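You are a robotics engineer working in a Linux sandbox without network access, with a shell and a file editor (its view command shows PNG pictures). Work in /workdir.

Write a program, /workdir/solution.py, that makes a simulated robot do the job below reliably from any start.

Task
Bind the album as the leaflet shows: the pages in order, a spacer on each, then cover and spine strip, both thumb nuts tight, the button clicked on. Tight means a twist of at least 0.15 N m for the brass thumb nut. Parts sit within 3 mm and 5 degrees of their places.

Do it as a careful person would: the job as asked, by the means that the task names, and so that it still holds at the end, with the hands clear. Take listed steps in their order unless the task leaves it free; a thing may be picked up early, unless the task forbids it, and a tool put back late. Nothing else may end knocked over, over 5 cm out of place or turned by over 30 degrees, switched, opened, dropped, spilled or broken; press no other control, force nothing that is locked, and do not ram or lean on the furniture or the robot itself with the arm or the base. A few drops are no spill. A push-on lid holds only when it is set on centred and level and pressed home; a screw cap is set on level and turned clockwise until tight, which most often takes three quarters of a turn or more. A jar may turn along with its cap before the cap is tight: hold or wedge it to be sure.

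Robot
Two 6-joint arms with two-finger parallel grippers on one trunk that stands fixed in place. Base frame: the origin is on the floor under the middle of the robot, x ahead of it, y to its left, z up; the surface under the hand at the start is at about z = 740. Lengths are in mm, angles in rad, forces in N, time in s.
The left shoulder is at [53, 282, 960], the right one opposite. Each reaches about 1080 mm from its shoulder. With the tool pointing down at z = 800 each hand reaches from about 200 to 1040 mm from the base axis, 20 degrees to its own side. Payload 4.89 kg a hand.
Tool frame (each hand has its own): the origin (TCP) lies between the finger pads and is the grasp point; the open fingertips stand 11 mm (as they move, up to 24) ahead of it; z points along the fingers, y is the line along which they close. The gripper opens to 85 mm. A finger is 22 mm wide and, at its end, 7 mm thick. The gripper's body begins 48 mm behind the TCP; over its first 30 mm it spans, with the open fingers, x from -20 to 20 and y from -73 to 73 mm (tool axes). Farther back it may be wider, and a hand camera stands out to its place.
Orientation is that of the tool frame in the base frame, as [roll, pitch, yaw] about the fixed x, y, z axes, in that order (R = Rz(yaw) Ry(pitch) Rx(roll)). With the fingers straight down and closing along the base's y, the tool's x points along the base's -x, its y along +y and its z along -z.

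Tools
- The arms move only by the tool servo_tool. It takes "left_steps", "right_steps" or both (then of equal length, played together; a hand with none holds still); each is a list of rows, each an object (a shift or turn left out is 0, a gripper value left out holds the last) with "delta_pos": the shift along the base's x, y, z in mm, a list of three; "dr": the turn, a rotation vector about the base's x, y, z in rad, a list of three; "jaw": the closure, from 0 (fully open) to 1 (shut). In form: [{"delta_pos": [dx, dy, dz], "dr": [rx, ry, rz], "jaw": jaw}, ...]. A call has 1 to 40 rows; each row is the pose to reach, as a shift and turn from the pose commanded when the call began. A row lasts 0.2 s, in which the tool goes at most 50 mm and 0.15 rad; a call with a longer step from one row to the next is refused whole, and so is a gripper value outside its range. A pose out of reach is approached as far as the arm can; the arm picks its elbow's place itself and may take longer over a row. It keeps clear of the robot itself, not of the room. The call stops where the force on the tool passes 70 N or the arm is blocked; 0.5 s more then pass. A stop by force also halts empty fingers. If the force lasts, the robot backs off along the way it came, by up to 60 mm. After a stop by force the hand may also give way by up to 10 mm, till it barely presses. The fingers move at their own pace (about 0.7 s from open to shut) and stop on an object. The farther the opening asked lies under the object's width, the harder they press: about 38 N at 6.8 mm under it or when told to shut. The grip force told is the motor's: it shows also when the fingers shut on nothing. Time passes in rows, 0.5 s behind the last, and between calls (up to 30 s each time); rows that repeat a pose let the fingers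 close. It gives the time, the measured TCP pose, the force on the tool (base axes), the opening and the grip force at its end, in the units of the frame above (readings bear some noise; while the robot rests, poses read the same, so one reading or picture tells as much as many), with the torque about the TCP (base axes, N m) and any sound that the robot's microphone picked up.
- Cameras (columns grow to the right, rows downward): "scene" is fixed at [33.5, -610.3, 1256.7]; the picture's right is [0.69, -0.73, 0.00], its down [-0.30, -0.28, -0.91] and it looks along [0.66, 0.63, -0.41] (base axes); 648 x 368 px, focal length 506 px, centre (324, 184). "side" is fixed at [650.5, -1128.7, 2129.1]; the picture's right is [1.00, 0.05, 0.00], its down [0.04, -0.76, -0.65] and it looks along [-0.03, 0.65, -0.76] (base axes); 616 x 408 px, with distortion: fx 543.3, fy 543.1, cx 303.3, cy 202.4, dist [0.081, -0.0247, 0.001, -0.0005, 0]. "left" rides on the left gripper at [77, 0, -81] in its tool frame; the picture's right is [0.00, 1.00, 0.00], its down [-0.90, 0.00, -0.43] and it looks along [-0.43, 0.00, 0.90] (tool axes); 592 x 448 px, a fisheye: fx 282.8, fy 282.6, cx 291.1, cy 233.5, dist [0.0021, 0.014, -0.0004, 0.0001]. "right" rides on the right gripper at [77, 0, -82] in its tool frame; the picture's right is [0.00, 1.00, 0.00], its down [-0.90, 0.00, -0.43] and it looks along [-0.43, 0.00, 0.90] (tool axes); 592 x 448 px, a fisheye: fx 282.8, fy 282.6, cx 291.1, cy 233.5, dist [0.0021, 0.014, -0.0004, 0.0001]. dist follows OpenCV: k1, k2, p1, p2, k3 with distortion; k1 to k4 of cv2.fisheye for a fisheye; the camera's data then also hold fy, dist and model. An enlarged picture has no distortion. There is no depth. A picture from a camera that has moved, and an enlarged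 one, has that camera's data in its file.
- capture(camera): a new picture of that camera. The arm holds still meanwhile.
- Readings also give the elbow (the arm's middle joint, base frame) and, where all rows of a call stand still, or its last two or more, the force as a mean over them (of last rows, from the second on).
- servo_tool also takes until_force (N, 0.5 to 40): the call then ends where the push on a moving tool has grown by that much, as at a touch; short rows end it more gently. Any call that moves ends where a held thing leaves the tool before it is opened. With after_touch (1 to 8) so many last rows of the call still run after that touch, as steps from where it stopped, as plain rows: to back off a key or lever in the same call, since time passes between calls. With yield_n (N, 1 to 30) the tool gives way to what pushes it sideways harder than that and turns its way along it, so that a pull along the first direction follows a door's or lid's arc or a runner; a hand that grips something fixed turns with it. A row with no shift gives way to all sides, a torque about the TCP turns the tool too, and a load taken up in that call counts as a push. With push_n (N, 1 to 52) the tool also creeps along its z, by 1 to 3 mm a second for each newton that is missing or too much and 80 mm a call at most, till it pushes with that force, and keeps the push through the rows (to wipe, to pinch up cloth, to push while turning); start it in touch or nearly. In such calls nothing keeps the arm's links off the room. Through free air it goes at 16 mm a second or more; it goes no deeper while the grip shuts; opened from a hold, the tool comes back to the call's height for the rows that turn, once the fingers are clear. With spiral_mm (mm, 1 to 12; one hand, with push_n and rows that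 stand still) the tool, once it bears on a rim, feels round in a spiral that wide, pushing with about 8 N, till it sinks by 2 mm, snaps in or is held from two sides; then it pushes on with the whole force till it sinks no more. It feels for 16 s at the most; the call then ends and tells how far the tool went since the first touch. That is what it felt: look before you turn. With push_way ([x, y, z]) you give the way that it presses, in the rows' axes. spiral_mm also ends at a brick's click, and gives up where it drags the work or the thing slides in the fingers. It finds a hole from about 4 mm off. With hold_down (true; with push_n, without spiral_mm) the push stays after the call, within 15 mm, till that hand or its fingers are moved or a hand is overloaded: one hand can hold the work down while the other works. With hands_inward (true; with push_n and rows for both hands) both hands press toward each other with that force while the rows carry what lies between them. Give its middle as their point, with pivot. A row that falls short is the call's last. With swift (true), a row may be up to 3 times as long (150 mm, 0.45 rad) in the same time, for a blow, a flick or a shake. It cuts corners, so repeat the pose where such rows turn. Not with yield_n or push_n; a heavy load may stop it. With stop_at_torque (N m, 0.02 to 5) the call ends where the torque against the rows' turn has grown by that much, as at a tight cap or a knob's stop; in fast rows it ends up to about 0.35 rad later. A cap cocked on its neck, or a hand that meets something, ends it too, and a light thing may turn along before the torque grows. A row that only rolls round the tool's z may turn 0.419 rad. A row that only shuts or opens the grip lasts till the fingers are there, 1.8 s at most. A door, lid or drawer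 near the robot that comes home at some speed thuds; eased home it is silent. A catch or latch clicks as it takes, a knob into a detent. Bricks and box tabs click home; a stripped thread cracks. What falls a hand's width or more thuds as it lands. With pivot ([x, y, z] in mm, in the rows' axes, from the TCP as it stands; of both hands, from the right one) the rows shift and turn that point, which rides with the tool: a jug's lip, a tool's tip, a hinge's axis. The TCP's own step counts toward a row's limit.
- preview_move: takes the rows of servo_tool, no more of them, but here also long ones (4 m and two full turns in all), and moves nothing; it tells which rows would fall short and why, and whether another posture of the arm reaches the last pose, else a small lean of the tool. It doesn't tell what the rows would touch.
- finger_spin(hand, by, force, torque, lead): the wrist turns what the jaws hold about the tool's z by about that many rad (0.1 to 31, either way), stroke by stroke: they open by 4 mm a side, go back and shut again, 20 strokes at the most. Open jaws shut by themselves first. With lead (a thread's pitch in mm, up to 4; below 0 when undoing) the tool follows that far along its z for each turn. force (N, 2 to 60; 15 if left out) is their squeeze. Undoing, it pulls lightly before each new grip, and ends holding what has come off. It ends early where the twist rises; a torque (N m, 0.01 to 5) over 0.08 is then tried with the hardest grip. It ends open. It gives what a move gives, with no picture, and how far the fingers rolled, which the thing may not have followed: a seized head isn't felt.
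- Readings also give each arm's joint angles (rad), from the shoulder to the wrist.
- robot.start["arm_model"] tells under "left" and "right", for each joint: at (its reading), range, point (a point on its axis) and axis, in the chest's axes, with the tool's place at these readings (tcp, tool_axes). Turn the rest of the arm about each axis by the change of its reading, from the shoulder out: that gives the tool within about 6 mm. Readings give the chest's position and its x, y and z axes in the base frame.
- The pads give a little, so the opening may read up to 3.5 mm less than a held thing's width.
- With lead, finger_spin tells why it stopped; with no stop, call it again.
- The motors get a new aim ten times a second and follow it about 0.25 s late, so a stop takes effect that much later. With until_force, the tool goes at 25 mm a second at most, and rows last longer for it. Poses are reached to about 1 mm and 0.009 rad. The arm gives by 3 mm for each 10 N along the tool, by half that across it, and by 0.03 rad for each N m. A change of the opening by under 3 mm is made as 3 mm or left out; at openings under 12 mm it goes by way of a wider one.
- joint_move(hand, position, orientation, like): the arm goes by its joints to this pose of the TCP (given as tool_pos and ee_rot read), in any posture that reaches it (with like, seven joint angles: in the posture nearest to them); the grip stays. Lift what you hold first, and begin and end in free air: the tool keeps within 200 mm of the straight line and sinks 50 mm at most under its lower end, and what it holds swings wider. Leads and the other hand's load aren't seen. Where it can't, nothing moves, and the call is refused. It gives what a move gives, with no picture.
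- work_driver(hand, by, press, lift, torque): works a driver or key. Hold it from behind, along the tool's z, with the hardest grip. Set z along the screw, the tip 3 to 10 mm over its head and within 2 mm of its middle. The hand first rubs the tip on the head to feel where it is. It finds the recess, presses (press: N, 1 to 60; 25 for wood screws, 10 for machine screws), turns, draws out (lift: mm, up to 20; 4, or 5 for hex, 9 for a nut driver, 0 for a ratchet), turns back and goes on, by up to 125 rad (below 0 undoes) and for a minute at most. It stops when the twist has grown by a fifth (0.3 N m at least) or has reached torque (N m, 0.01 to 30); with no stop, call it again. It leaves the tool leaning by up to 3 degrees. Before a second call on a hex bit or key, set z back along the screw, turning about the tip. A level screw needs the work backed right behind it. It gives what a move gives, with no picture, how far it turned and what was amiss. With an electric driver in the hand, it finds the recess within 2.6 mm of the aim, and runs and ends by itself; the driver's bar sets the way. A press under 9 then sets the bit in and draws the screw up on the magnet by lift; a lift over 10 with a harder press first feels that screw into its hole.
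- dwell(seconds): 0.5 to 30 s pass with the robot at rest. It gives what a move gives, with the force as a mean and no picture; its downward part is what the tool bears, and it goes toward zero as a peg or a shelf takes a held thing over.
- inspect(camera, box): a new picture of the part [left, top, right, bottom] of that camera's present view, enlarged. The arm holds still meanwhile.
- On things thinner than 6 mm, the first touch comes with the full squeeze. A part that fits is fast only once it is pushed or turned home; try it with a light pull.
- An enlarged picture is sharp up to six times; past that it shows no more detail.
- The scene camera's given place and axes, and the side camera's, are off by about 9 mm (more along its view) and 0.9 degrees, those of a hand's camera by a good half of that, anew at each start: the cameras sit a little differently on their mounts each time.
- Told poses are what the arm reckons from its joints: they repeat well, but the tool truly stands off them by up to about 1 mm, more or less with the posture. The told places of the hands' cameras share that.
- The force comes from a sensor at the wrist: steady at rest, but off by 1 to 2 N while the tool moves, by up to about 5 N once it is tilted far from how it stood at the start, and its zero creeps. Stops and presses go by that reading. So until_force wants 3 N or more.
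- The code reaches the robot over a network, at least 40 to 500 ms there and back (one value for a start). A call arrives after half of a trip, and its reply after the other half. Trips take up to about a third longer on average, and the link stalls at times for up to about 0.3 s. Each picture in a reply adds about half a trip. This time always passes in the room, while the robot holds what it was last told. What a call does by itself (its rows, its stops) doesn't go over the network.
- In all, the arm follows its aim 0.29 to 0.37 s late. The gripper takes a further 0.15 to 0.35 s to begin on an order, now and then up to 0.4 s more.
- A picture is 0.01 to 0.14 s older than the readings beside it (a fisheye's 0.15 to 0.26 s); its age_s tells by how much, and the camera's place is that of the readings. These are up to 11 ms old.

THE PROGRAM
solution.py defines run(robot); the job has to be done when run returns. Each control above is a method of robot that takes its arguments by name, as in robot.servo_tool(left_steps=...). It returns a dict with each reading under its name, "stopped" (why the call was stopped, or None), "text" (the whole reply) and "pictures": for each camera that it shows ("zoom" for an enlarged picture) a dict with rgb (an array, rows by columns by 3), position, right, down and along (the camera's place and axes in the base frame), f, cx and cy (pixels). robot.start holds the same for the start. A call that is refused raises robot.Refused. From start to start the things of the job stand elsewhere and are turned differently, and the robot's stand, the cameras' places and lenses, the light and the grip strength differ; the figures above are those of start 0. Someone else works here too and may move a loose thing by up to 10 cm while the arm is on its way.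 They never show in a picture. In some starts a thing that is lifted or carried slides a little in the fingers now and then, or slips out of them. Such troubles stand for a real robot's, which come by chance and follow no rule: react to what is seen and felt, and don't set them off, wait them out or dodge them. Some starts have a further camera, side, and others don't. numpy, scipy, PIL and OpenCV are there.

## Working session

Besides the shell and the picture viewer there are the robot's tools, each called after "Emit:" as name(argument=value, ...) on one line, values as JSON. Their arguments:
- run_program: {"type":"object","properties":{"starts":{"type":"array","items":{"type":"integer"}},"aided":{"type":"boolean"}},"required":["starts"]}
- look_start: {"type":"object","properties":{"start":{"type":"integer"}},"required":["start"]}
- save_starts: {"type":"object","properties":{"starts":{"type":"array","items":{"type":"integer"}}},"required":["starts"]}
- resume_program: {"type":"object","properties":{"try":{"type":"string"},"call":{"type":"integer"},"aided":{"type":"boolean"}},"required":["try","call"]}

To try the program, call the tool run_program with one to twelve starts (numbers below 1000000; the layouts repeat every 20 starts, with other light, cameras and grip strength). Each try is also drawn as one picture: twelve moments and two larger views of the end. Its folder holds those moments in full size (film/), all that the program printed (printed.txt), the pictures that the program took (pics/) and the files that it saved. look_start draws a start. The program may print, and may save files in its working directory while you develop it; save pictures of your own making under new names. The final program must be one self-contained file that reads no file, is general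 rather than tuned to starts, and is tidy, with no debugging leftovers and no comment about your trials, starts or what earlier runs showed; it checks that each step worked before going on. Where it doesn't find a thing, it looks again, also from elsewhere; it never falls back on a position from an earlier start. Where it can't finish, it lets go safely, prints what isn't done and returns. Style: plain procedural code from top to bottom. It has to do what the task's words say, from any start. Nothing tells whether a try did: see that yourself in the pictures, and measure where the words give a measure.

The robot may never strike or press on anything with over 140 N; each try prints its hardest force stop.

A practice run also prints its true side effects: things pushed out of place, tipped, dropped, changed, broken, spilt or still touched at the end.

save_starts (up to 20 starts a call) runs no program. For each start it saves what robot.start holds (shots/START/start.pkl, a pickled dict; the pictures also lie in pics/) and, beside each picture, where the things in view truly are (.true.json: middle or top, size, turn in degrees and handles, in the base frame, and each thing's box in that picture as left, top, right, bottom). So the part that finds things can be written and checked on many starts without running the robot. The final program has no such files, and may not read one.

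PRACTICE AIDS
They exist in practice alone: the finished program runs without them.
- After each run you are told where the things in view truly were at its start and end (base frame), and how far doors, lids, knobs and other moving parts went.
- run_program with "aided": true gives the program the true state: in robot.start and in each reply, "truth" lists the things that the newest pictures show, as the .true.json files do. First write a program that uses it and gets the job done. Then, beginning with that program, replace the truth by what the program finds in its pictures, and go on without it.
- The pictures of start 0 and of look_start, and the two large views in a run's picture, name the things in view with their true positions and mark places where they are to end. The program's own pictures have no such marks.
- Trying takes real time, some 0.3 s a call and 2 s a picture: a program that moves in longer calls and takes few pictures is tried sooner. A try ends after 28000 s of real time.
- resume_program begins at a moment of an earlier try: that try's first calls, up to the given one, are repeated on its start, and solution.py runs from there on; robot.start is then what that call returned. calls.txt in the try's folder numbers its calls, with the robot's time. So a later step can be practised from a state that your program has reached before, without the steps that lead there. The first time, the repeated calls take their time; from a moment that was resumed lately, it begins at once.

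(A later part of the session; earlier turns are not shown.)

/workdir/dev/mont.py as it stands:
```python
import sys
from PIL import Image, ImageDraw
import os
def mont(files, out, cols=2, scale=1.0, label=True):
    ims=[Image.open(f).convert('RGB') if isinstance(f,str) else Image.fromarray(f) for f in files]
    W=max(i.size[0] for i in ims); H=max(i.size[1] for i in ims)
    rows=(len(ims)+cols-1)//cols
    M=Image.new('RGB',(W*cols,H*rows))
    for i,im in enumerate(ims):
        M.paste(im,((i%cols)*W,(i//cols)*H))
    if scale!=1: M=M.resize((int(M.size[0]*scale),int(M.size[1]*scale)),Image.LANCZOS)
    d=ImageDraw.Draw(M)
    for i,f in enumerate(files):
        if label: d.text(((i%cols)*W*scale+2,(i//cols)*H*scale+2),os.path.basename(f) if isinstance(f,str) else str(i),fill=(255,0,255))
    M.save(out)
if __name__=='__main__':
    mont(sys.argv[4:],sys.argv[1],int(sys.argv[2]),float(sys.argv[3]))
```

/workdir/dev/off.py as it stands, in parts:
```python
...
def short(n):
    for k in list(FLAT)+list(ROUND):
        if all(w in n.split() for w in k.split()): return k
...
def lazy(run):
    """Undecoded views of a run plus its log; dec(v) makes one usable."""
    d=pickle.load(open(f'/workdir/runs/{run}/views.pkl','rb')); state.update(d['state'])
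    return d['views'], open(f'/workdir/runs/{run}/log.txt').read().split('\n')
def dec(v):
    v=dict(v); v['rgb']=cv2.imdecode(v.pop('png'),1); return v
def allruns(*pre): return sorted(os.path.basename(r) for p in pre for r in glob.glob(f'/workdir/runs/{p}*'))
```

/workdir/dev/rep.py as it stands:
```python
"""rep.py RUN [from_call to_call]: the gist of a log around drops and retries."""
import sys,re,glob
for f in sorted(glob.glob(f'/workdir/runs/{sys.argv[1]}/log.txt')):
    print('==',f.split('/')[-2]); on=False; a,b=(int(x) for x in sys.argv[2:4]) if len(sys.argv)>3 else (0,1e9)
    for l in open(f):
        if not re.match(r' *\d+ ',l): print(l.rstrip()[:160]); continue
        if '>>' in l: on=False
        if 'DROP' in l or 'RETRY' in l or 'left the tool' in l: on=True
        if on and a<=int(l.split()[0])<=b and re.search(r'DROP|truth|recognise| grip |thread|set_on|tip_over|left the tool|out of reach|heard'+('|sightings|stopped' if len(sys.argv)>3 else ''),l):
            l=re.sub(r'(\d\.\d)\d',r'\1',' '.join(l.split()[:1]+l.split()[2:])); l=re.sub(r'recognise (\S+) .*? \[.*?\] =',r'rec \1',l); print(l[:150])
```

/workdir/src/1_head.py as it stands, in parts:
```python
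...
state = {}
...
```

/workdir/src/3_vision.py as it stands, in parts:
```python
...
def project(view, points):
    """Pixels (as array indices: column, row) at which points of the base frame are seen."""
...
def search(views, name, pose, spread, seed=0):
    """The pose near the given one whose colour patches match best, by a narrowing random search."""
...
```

```bash
cd /workdir; cat > /tmp/a.py <<'EOF'
exec(open('/workdir/dev/off.py').read())
ims=[]
for r in allruns('015'):
    V_,L=lazy(r)
    last=max(i for i,l in enumerate(L) if 'RETRY' in l); name=re.search(r'RETRY (.*) \[',L[last])[1]
    n=int(re.search(r'sightings v(\d+)',' '.join(L[last:]))[1]); v=dec(V_[n])
    al=state['left']['album'][:3,3]
    t=min([t for t in v['truth'] if short(t['name'])==name],key=lambda t:np.linalg.norm(t['centre']-al-[0,0,50])); print(r,name,t['centre']-al.round(),t['foot_top_z'],t['yaw'],t['tilt'])
    c=project(v,np.array(t['centre'],float)); ims.append(cv2.resize(cv2.getRectSubPix(v['rgb'],(220,220),tuple(map(float,c))),(400,400),interpolation=cv2.INTER_CUBIC))
mont(ims,'/tmp/m1.png',4)
EOF
python3 /tmp/a.py; python3 dev/rep.py 015_start33 118 160;  python3 dev/rep.py 015_start38 101 142; python3 dev/rep.py 015_start39 273 318
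```

```text
015_start23 green page [ 1.  6. 27.] [764.0, 812.0] -90.0 55
015_start24 pink page [ 2.  3. 30.] [770.0, 811.0] -89.0 42
015_start33 pink page [10. 61. -9.] [749.0, 755.0] -90.0 0
015_start34 green page [12. 70. -8.] [749.0, 755.0] 90.0 180
015_start36 yellow page [33. 36. 14.] [749.0, 801.0] -92.0 65
015_start37 pink page [ 8. 38. 12.] [749.0, 799.0] -91.0 60
015_start38 pink page [17. 90. -3.] [749.0, 768.0] -90.0 13
015_start39 spacer [ 7.  7. 29.] [786.0, 797.0] -90.0 27
== 015_start33
135 ## DROP pink page 0.5 [614.4 30. 835.2]
136 thread left 2 = False
140 sightings v47 pink page 0.9@611,32,748 0.6@611,32,758 0.6@601,30,773 0.5@613,26,793 0.5@611,68,748
144 rec (v49) (<[612.3 32.1 748.5] [ 0.2 0.1 -0.2]>,1.0)
144 truth pink page [613.0, 33.0] 749.0 yaw -90.0 tilt 0
148 * servo_tool left {'until_force': 4} [612.8, 32.0, 787.1] F [0.8, -0.3, 1.4] w 65.1 0.1 ['stopped in row 3 ']
148 grip left pink page = False
151 sightings v51 pink page 0.9@611,32,748 0.6@607,30,758 0.6@601,28,773 0.5@615,26,793 0.5@611,68,748
155 rec (v53) (<[612.5 32.1 748.5] [ 0.4 0.1 -0.2]>,1.0)
155 truth pink page [613.0, 33.0] 749.0 yaw -90.0 tilt 0
159 * servo_tool left {'until_force': 4} [612.2, 32.1, 787.1] F [0.6, 0.2, 1.5] w 65.1 0.5 ['stopped in row 3 ']
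159 grip left pink page = False
== 015_start38
118 ## DROP pink page 0.3 [569.9 55.2 834.6]
119 thread left 2 = False
123 sightings v43 pink page 0.8@570,54,748 0.8@570,54,758 0.7@570,52,773 0.5@570,90,758 0.4@572,88,748
127 rec (v45) (<[570.1 55.2 754.7] [12.5 0.3 1.1]>,0.9)
129 rec (v45,v46) (<[570.2 55.2 754.7] [12.9 0.1 1.1]>,0.9)
129 truth pink page [570.0, 55.0] 749.0 yaw -89.0 tilt 13
133 * servo_tool left {'until_force': 4} [570.8, 51.3, 774.2] F [-0.2, 0.4, 0.7] w 65.2 0.3 ['stopped in row 8 ']
136 grip left pink page = False
139 sightings v48 pink page 0.8@569,55,748 0.8@569,55,758 0.7@569,51,773 0.5@569,91,758 0.4@569,89,773
== 015_start39
289 ## DROP spacer 0.9 [560. -21.7 838.9]
290 thread right 7 = False
294 sightings v93 spacer 0.8@557,-21,793 0.7@567,-21,773 0.7@575,-21,758 0.6@583,-21,748 0.6@461,144,758
298 rec (v95) (<[559.3 -22.2 788.9 ] [-25.7 -0.2 -0.2]>,0.9)
300 rec (v95,v96) (<[559.3 -22.3 788.9] [-27.4 -0.1 -0.2]>,0.9)
300 truth spacer [559.0, -21.0] 786.0 yaw -90.0 tilt 27
304 * servo_tool right {'until_force': 4} [560.0, -8.9, 815.0] F [-0.5, -0.8, 2.1] w 26.9 0.1 ['stopped in row 8 ']
304 grip right spacer = False
308 sightings v98 spacer 0.8@558,-20,794 0.7@568,-22,774 0.6@582,-24,749 0.6@574,-24,759 0.6@466,157,774
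313 rec (v100) (<[559.3 -22.8 789.2] [-26. 0.1 -0.2]>,0.9)
315 rec (v100,v101) (<[559.4 -22.8 789.2] [-27.4 0.1 -0.2]>,0.9)
315 truth spacer [559.0, -21.0] 786.0 yaw -90.0 tilt 27
```

View /tmp/m1.png

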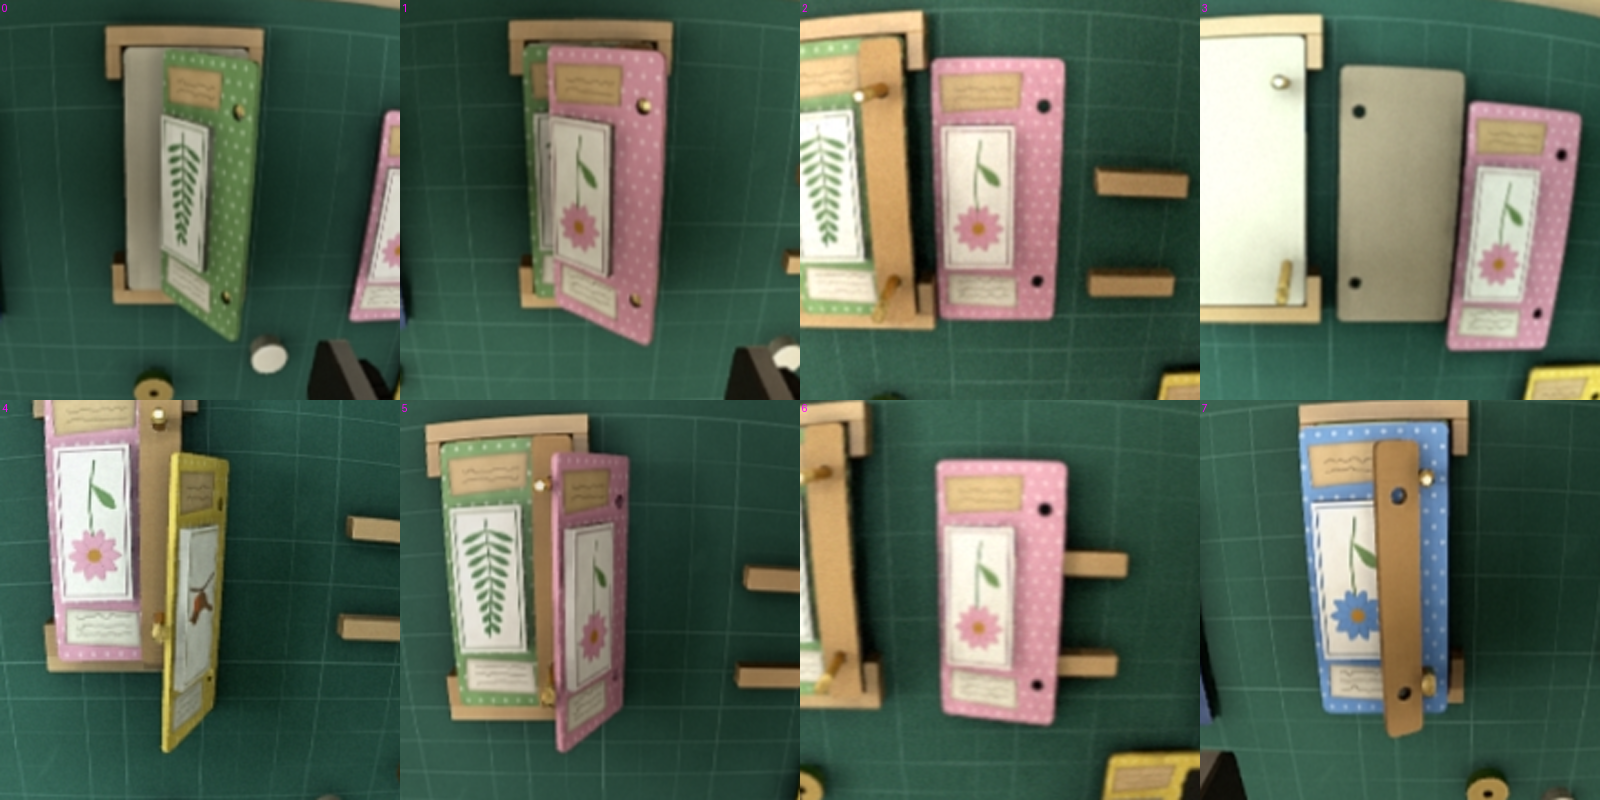

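```bash
cd /workdir; python3 dev/rep.py 015_start23 60 95 | cut -c1-120;  python3 dev/rep.py 015_start24 | grep -v "grip\|thread" | head -32 | cut -c1-110; python3 dev/rep.py 015_start36 180 215| cut -c1-120; python3 dev/rep.py 015_start37 130 160| cut -c1-120
```

```text
== 015_start23
64 ## DROP green page 1.0 [602.9 -30. 835.5]
65 thread left 0 = False
70 sightings v26 green page 0.7@604,-31,774 0.7@604,-33,794 0.6@630,-27,749 0.6@626,-29,759 0.4@604,6,794
74 rec (v28) (<[608.9 -28.5 774.0] [ 0.1 -0.4 -0. ]>,0.6)
76 rec (v28,v29) (<[603.3 -22.6 786.2] [54.7 0. -0. ]>,0.8)
76 truth green page [604.0, -26.0] 764.0 yaw -90.0 tilt 55
80 * servo_tool right {'until_force': 4} [603.3, -47.2, 804.6] F [-0.5, -2.8, 2.4] w 64.7 0.0 ['stopped in row 7 ']
80 grip right green page = False
83 sightings v31 green page 0.8@603,-29,794 0.7@603,-25,774 0.6@629,-21,749 0.6@603,-23,759 0.5@605,8,794
87 rec (v33) (<[626.8 -27.7 772.6] [-1.8 0.9 0. ]>,0.6)
89 rec (v33,v34) (<[603.2 -21.5 786.3] [54.9 0.1 -0. ]>,0.7)
89 truth green page [604.0, -24.0] 764.0 yaw -90.0 tilt 55
93 * servo_tool right {'until_force': 4} [603.9, -46.6, 805.4] F [-0.6, -3.3, 2.6] w 64.7 0.1 ['stopped in row 5 ']
93 grip right green page = False
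== 015_start24
64 ## DROP green page 0.5 [716.4 129.9 835. ]
73 rec (v28) (<[715.7 129.7 761.5] [-0.3 0.1 -0.7]>,0.9)
73 truth green page [717.0, 130.0] 761.0 yaw -91.0 tilt 0
87 rec (v32) (<[715.8 129.9 761.6] [ 0.2 0.1 -0.9]>,0.9)
87 truth green page [717.0, 130.0] 761.0 yaw -91.0 tilt 0
101 rec (v36) (<[715.5 129.9 764. ] [-0.3 2.4 -0.8]>,0.8)
101 truth green page [717.0, 131.0] 761.0 yaw -91.0 tilt 0
134 ## DROP spacer 0.6 [ 697.1 -118.4 839.8]
143 rec (v48) (<[ 696.5 -118.8 750.1] [-1.7 0.7 0.2]>,1.0)
143 truth spacer [697.0, -119.0] 749.0 yaw -90.0 tilt 0
153 rec (v52) (<[ 766.8 -101.3 749.6] [-0.2 0.3 -0.1]>,1.0)
153 truth spacer [767.0, -101.0] 749.0 yaw -90.0 tilt 0
191 ## DROP pink page 0.9 [654.1 -21.8 835. ]
201 rec (v65) (<[661.8 -26.5 766.8] [7.4 1.8 0.1]>,0.6)
203 rec (v65,v66) (<[655.7 -24.6 790.7] [48.2 0.1 -0.1]>,0.9)
203 truth pink page [656.0, -27.0] 770.0 yaw -90.0 tilt 48
214 rec (v70) (<[670.9 -26.7 743.0] [ 2. 0.4 -0.5]>,0.6)
216 rec (v70,v71) (<[655.6 -28.4 789.7] [43.2 0.3 -0.1]>,0.8)
216 truth pink page [656.0, -30.0] 770.0 yaw -90.0 tilt 43
230 rec (v75) (<[660.3 -31.0 763.3] [9.7 2.1 0.3]>,0.6)
232 rec (v75,v76) (<[655.4 -30.2 788.9] [41.1 0.2 0.2]>,0.8)
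232 truth pink page [655.0, -32.0] 770.0 yaw -90.0 tilt 41
246 rec (v80) (<[669.8 -28.4 745.5] [3.5 1.3 0.1]>,0.6)
248 rec (v80,v81) (<[656.0 -29.6 788.9] [41.4 0.1 0. ]>,0.9)
248 truth pink page [656.0, -32.0] 770.0 yaw -90.0 tilt 42
254 * servo_tool right {} [634.5, -43.5, 806.2] F [-0.6, 0.4, 0.3] w 46.5 0.3 ['stopped in row 2 (right hand):
262 rec (v85) (<[663.0 -30.0 760.9] [11.1 0.5 -0.1]>,0.6)
264 rec (v85,v86) (<[656.2 -27.1 789.8] [43.7 0.3 0. ]>,0.8)
264 truth pink page [656.0, -29.0] 770.0 yaw -90.0 tilt 44
278 rec (v90) (<[663.2 -31.1 762.4] [7.7 0.2 0.6]>,0.6)
280 rec (v90,v91) (<[655.8 -28.1 789.1] [43.3 -0. 0.5]>,0.9)
== 015_start36
183 ## DROP yellow page 0.8 [684.4 55.4 835.4]
184 thread left 4 = False
188 sightings v62 yellow page 0.4@685,39,748 0.4@649,21,773 0.4@695,17,748 0.4@687,17,758 0.4@661,23,793
192 rec (v64) (None,0)
197 rec (v66) (None,0)
199 rec (v67) (None,0)
202 sightings v68 yellow page 0.6@687,48,758 0.4@687,84,758 0.4@725,32,758 0.4@691,32,758 0.4@653,2,758
204 sightings v69 yellow page
208 rec (v71) (None,0)
210 rec (v72) (<[692.9 38.9 737.5] [-18.2 -1.6 177.6]>,0.6)
212 rec (v72,v73) (None,0)
214 sightings v74 yellow page 0.6@687,47,758 0.4@687,85,758 0.4@725,31,758 0.4@653,3,758 0.4@691,31,758
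== 015_start37
134 ## DROP pink page 0.6 [611.6 14.8 835.2]
135 thread left 2 = False
139 sightings v47 pink page 0.5@610,-9,774 0.5@608,-7,749 0.5@602,-7,759 0.4@604,-9,794 0.4@610,16,774
143 rec (v49) (<[612.4 -7.1 753.0] [-7.1 4.2 0. ]>,0.5)
145 rec (v49,v50) (<[614.9 -5.6 740.1] [ 7.2 0.2 -0.6]>,0.4)
147 rec (v51) (None,0)
149 rec (v52) (None,0)
151 sightings v53 pink page 0.6@612,-1,759 0.4@612,36,759 0.4@644,-33,759 0.3@600,-33,759 0.3@628,-29,759
153 sightings v54 pink page
155 rec (v55) (None,0)
160 rec (v57) (None,0)
```

```bash
cd /workdir; awk '$1>=73 && $1<=112 || $1>=143 && $1<=160' runs/015_start24/log.txt | grep -v "sightings\|measure_\|recognise" | sed 's/  */ /g' | cut -c1-190; sed -n '/^def take_flat/,/^def thread/p' src/5_steps.py | head -0
```

```text
 73 119.5 truth green page [717.0, 130.0] 761.0 yaw -91.0 tilt 0
 77 123.4 * servo_tool left {'until_force': 4} [715.6, 130.3, 782.6] F [-0.7, 0.6, 1.2] w 65.3 0.0 ['stopped in row 8 ']
 80 131.3 grip left green page = False
 80 131.3 take_flat left green page <[715.76 129.77 761.56] [-0.3 0.1 -0.7]> = None
 81 132.9 !! RETRY green page [715.6 129.9 785.5]
 87 140.8 truth green page [717.0, 130.0] 761.0 yaw -91.0 tilt 0
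 91 144.7 * servo_tool left {'until_force': 4} [715.7, 129.8, 782.6] F [-0.4, 1.0, 0.3] w 65.3 0.2 ['stopped in row 8 ']
 94 152.5 grip left green page = False
 94 152.5 take_flat left green page <[715.89 129.92 761.61] [ 0.2 0.1 -0.9]> = None
 95 154.1 !! RETRY green page [715.5 129.7 785. ]
 101 162.1 truth green page [717.0, 131.0] 761.0 yaw -91.0 tilt 0
 107 172.0 grip left green page = True
 107 172.0 take_flat left green page <[715.5 129.98 764. ] [-0.3 2.4 -0.8]> = <[22.2 0.33 15.93] [ 180. -0. -180.]>
 143 224.2 truth spacer [697.0, -119.0] 749.0 yaw -90.0 tilt 0
 146 228.2 grip right spacer = False
 146 228.2 take_flat right spacer <[ 696.59 -118.86 750.18] [-1.7 0.7 0.2]> = None
 147 229.9 !! RETRY spacer [ 696.4 -119.2 793.3]
 153 236.9 truth spacer [767.0, -101.0] 749.0 yaw -90.0 tilt 0
 157 240.7 * servo_tool right {'until_force': 4} [766.7, -101.6, 773.0] F [-0.6, 0.5, 0.8] w 26.7 0.0 ['stopped in row 9 ']
 160 248.0 grip right spacer = True
 160 248.0 take_flat right spacer <[ 766.86 -101.31 749.68] [-0.2 0.3 -0.1]> = <[ 0.79 -0.44 23.82] [ 180. -0.1 -179.8]>
```

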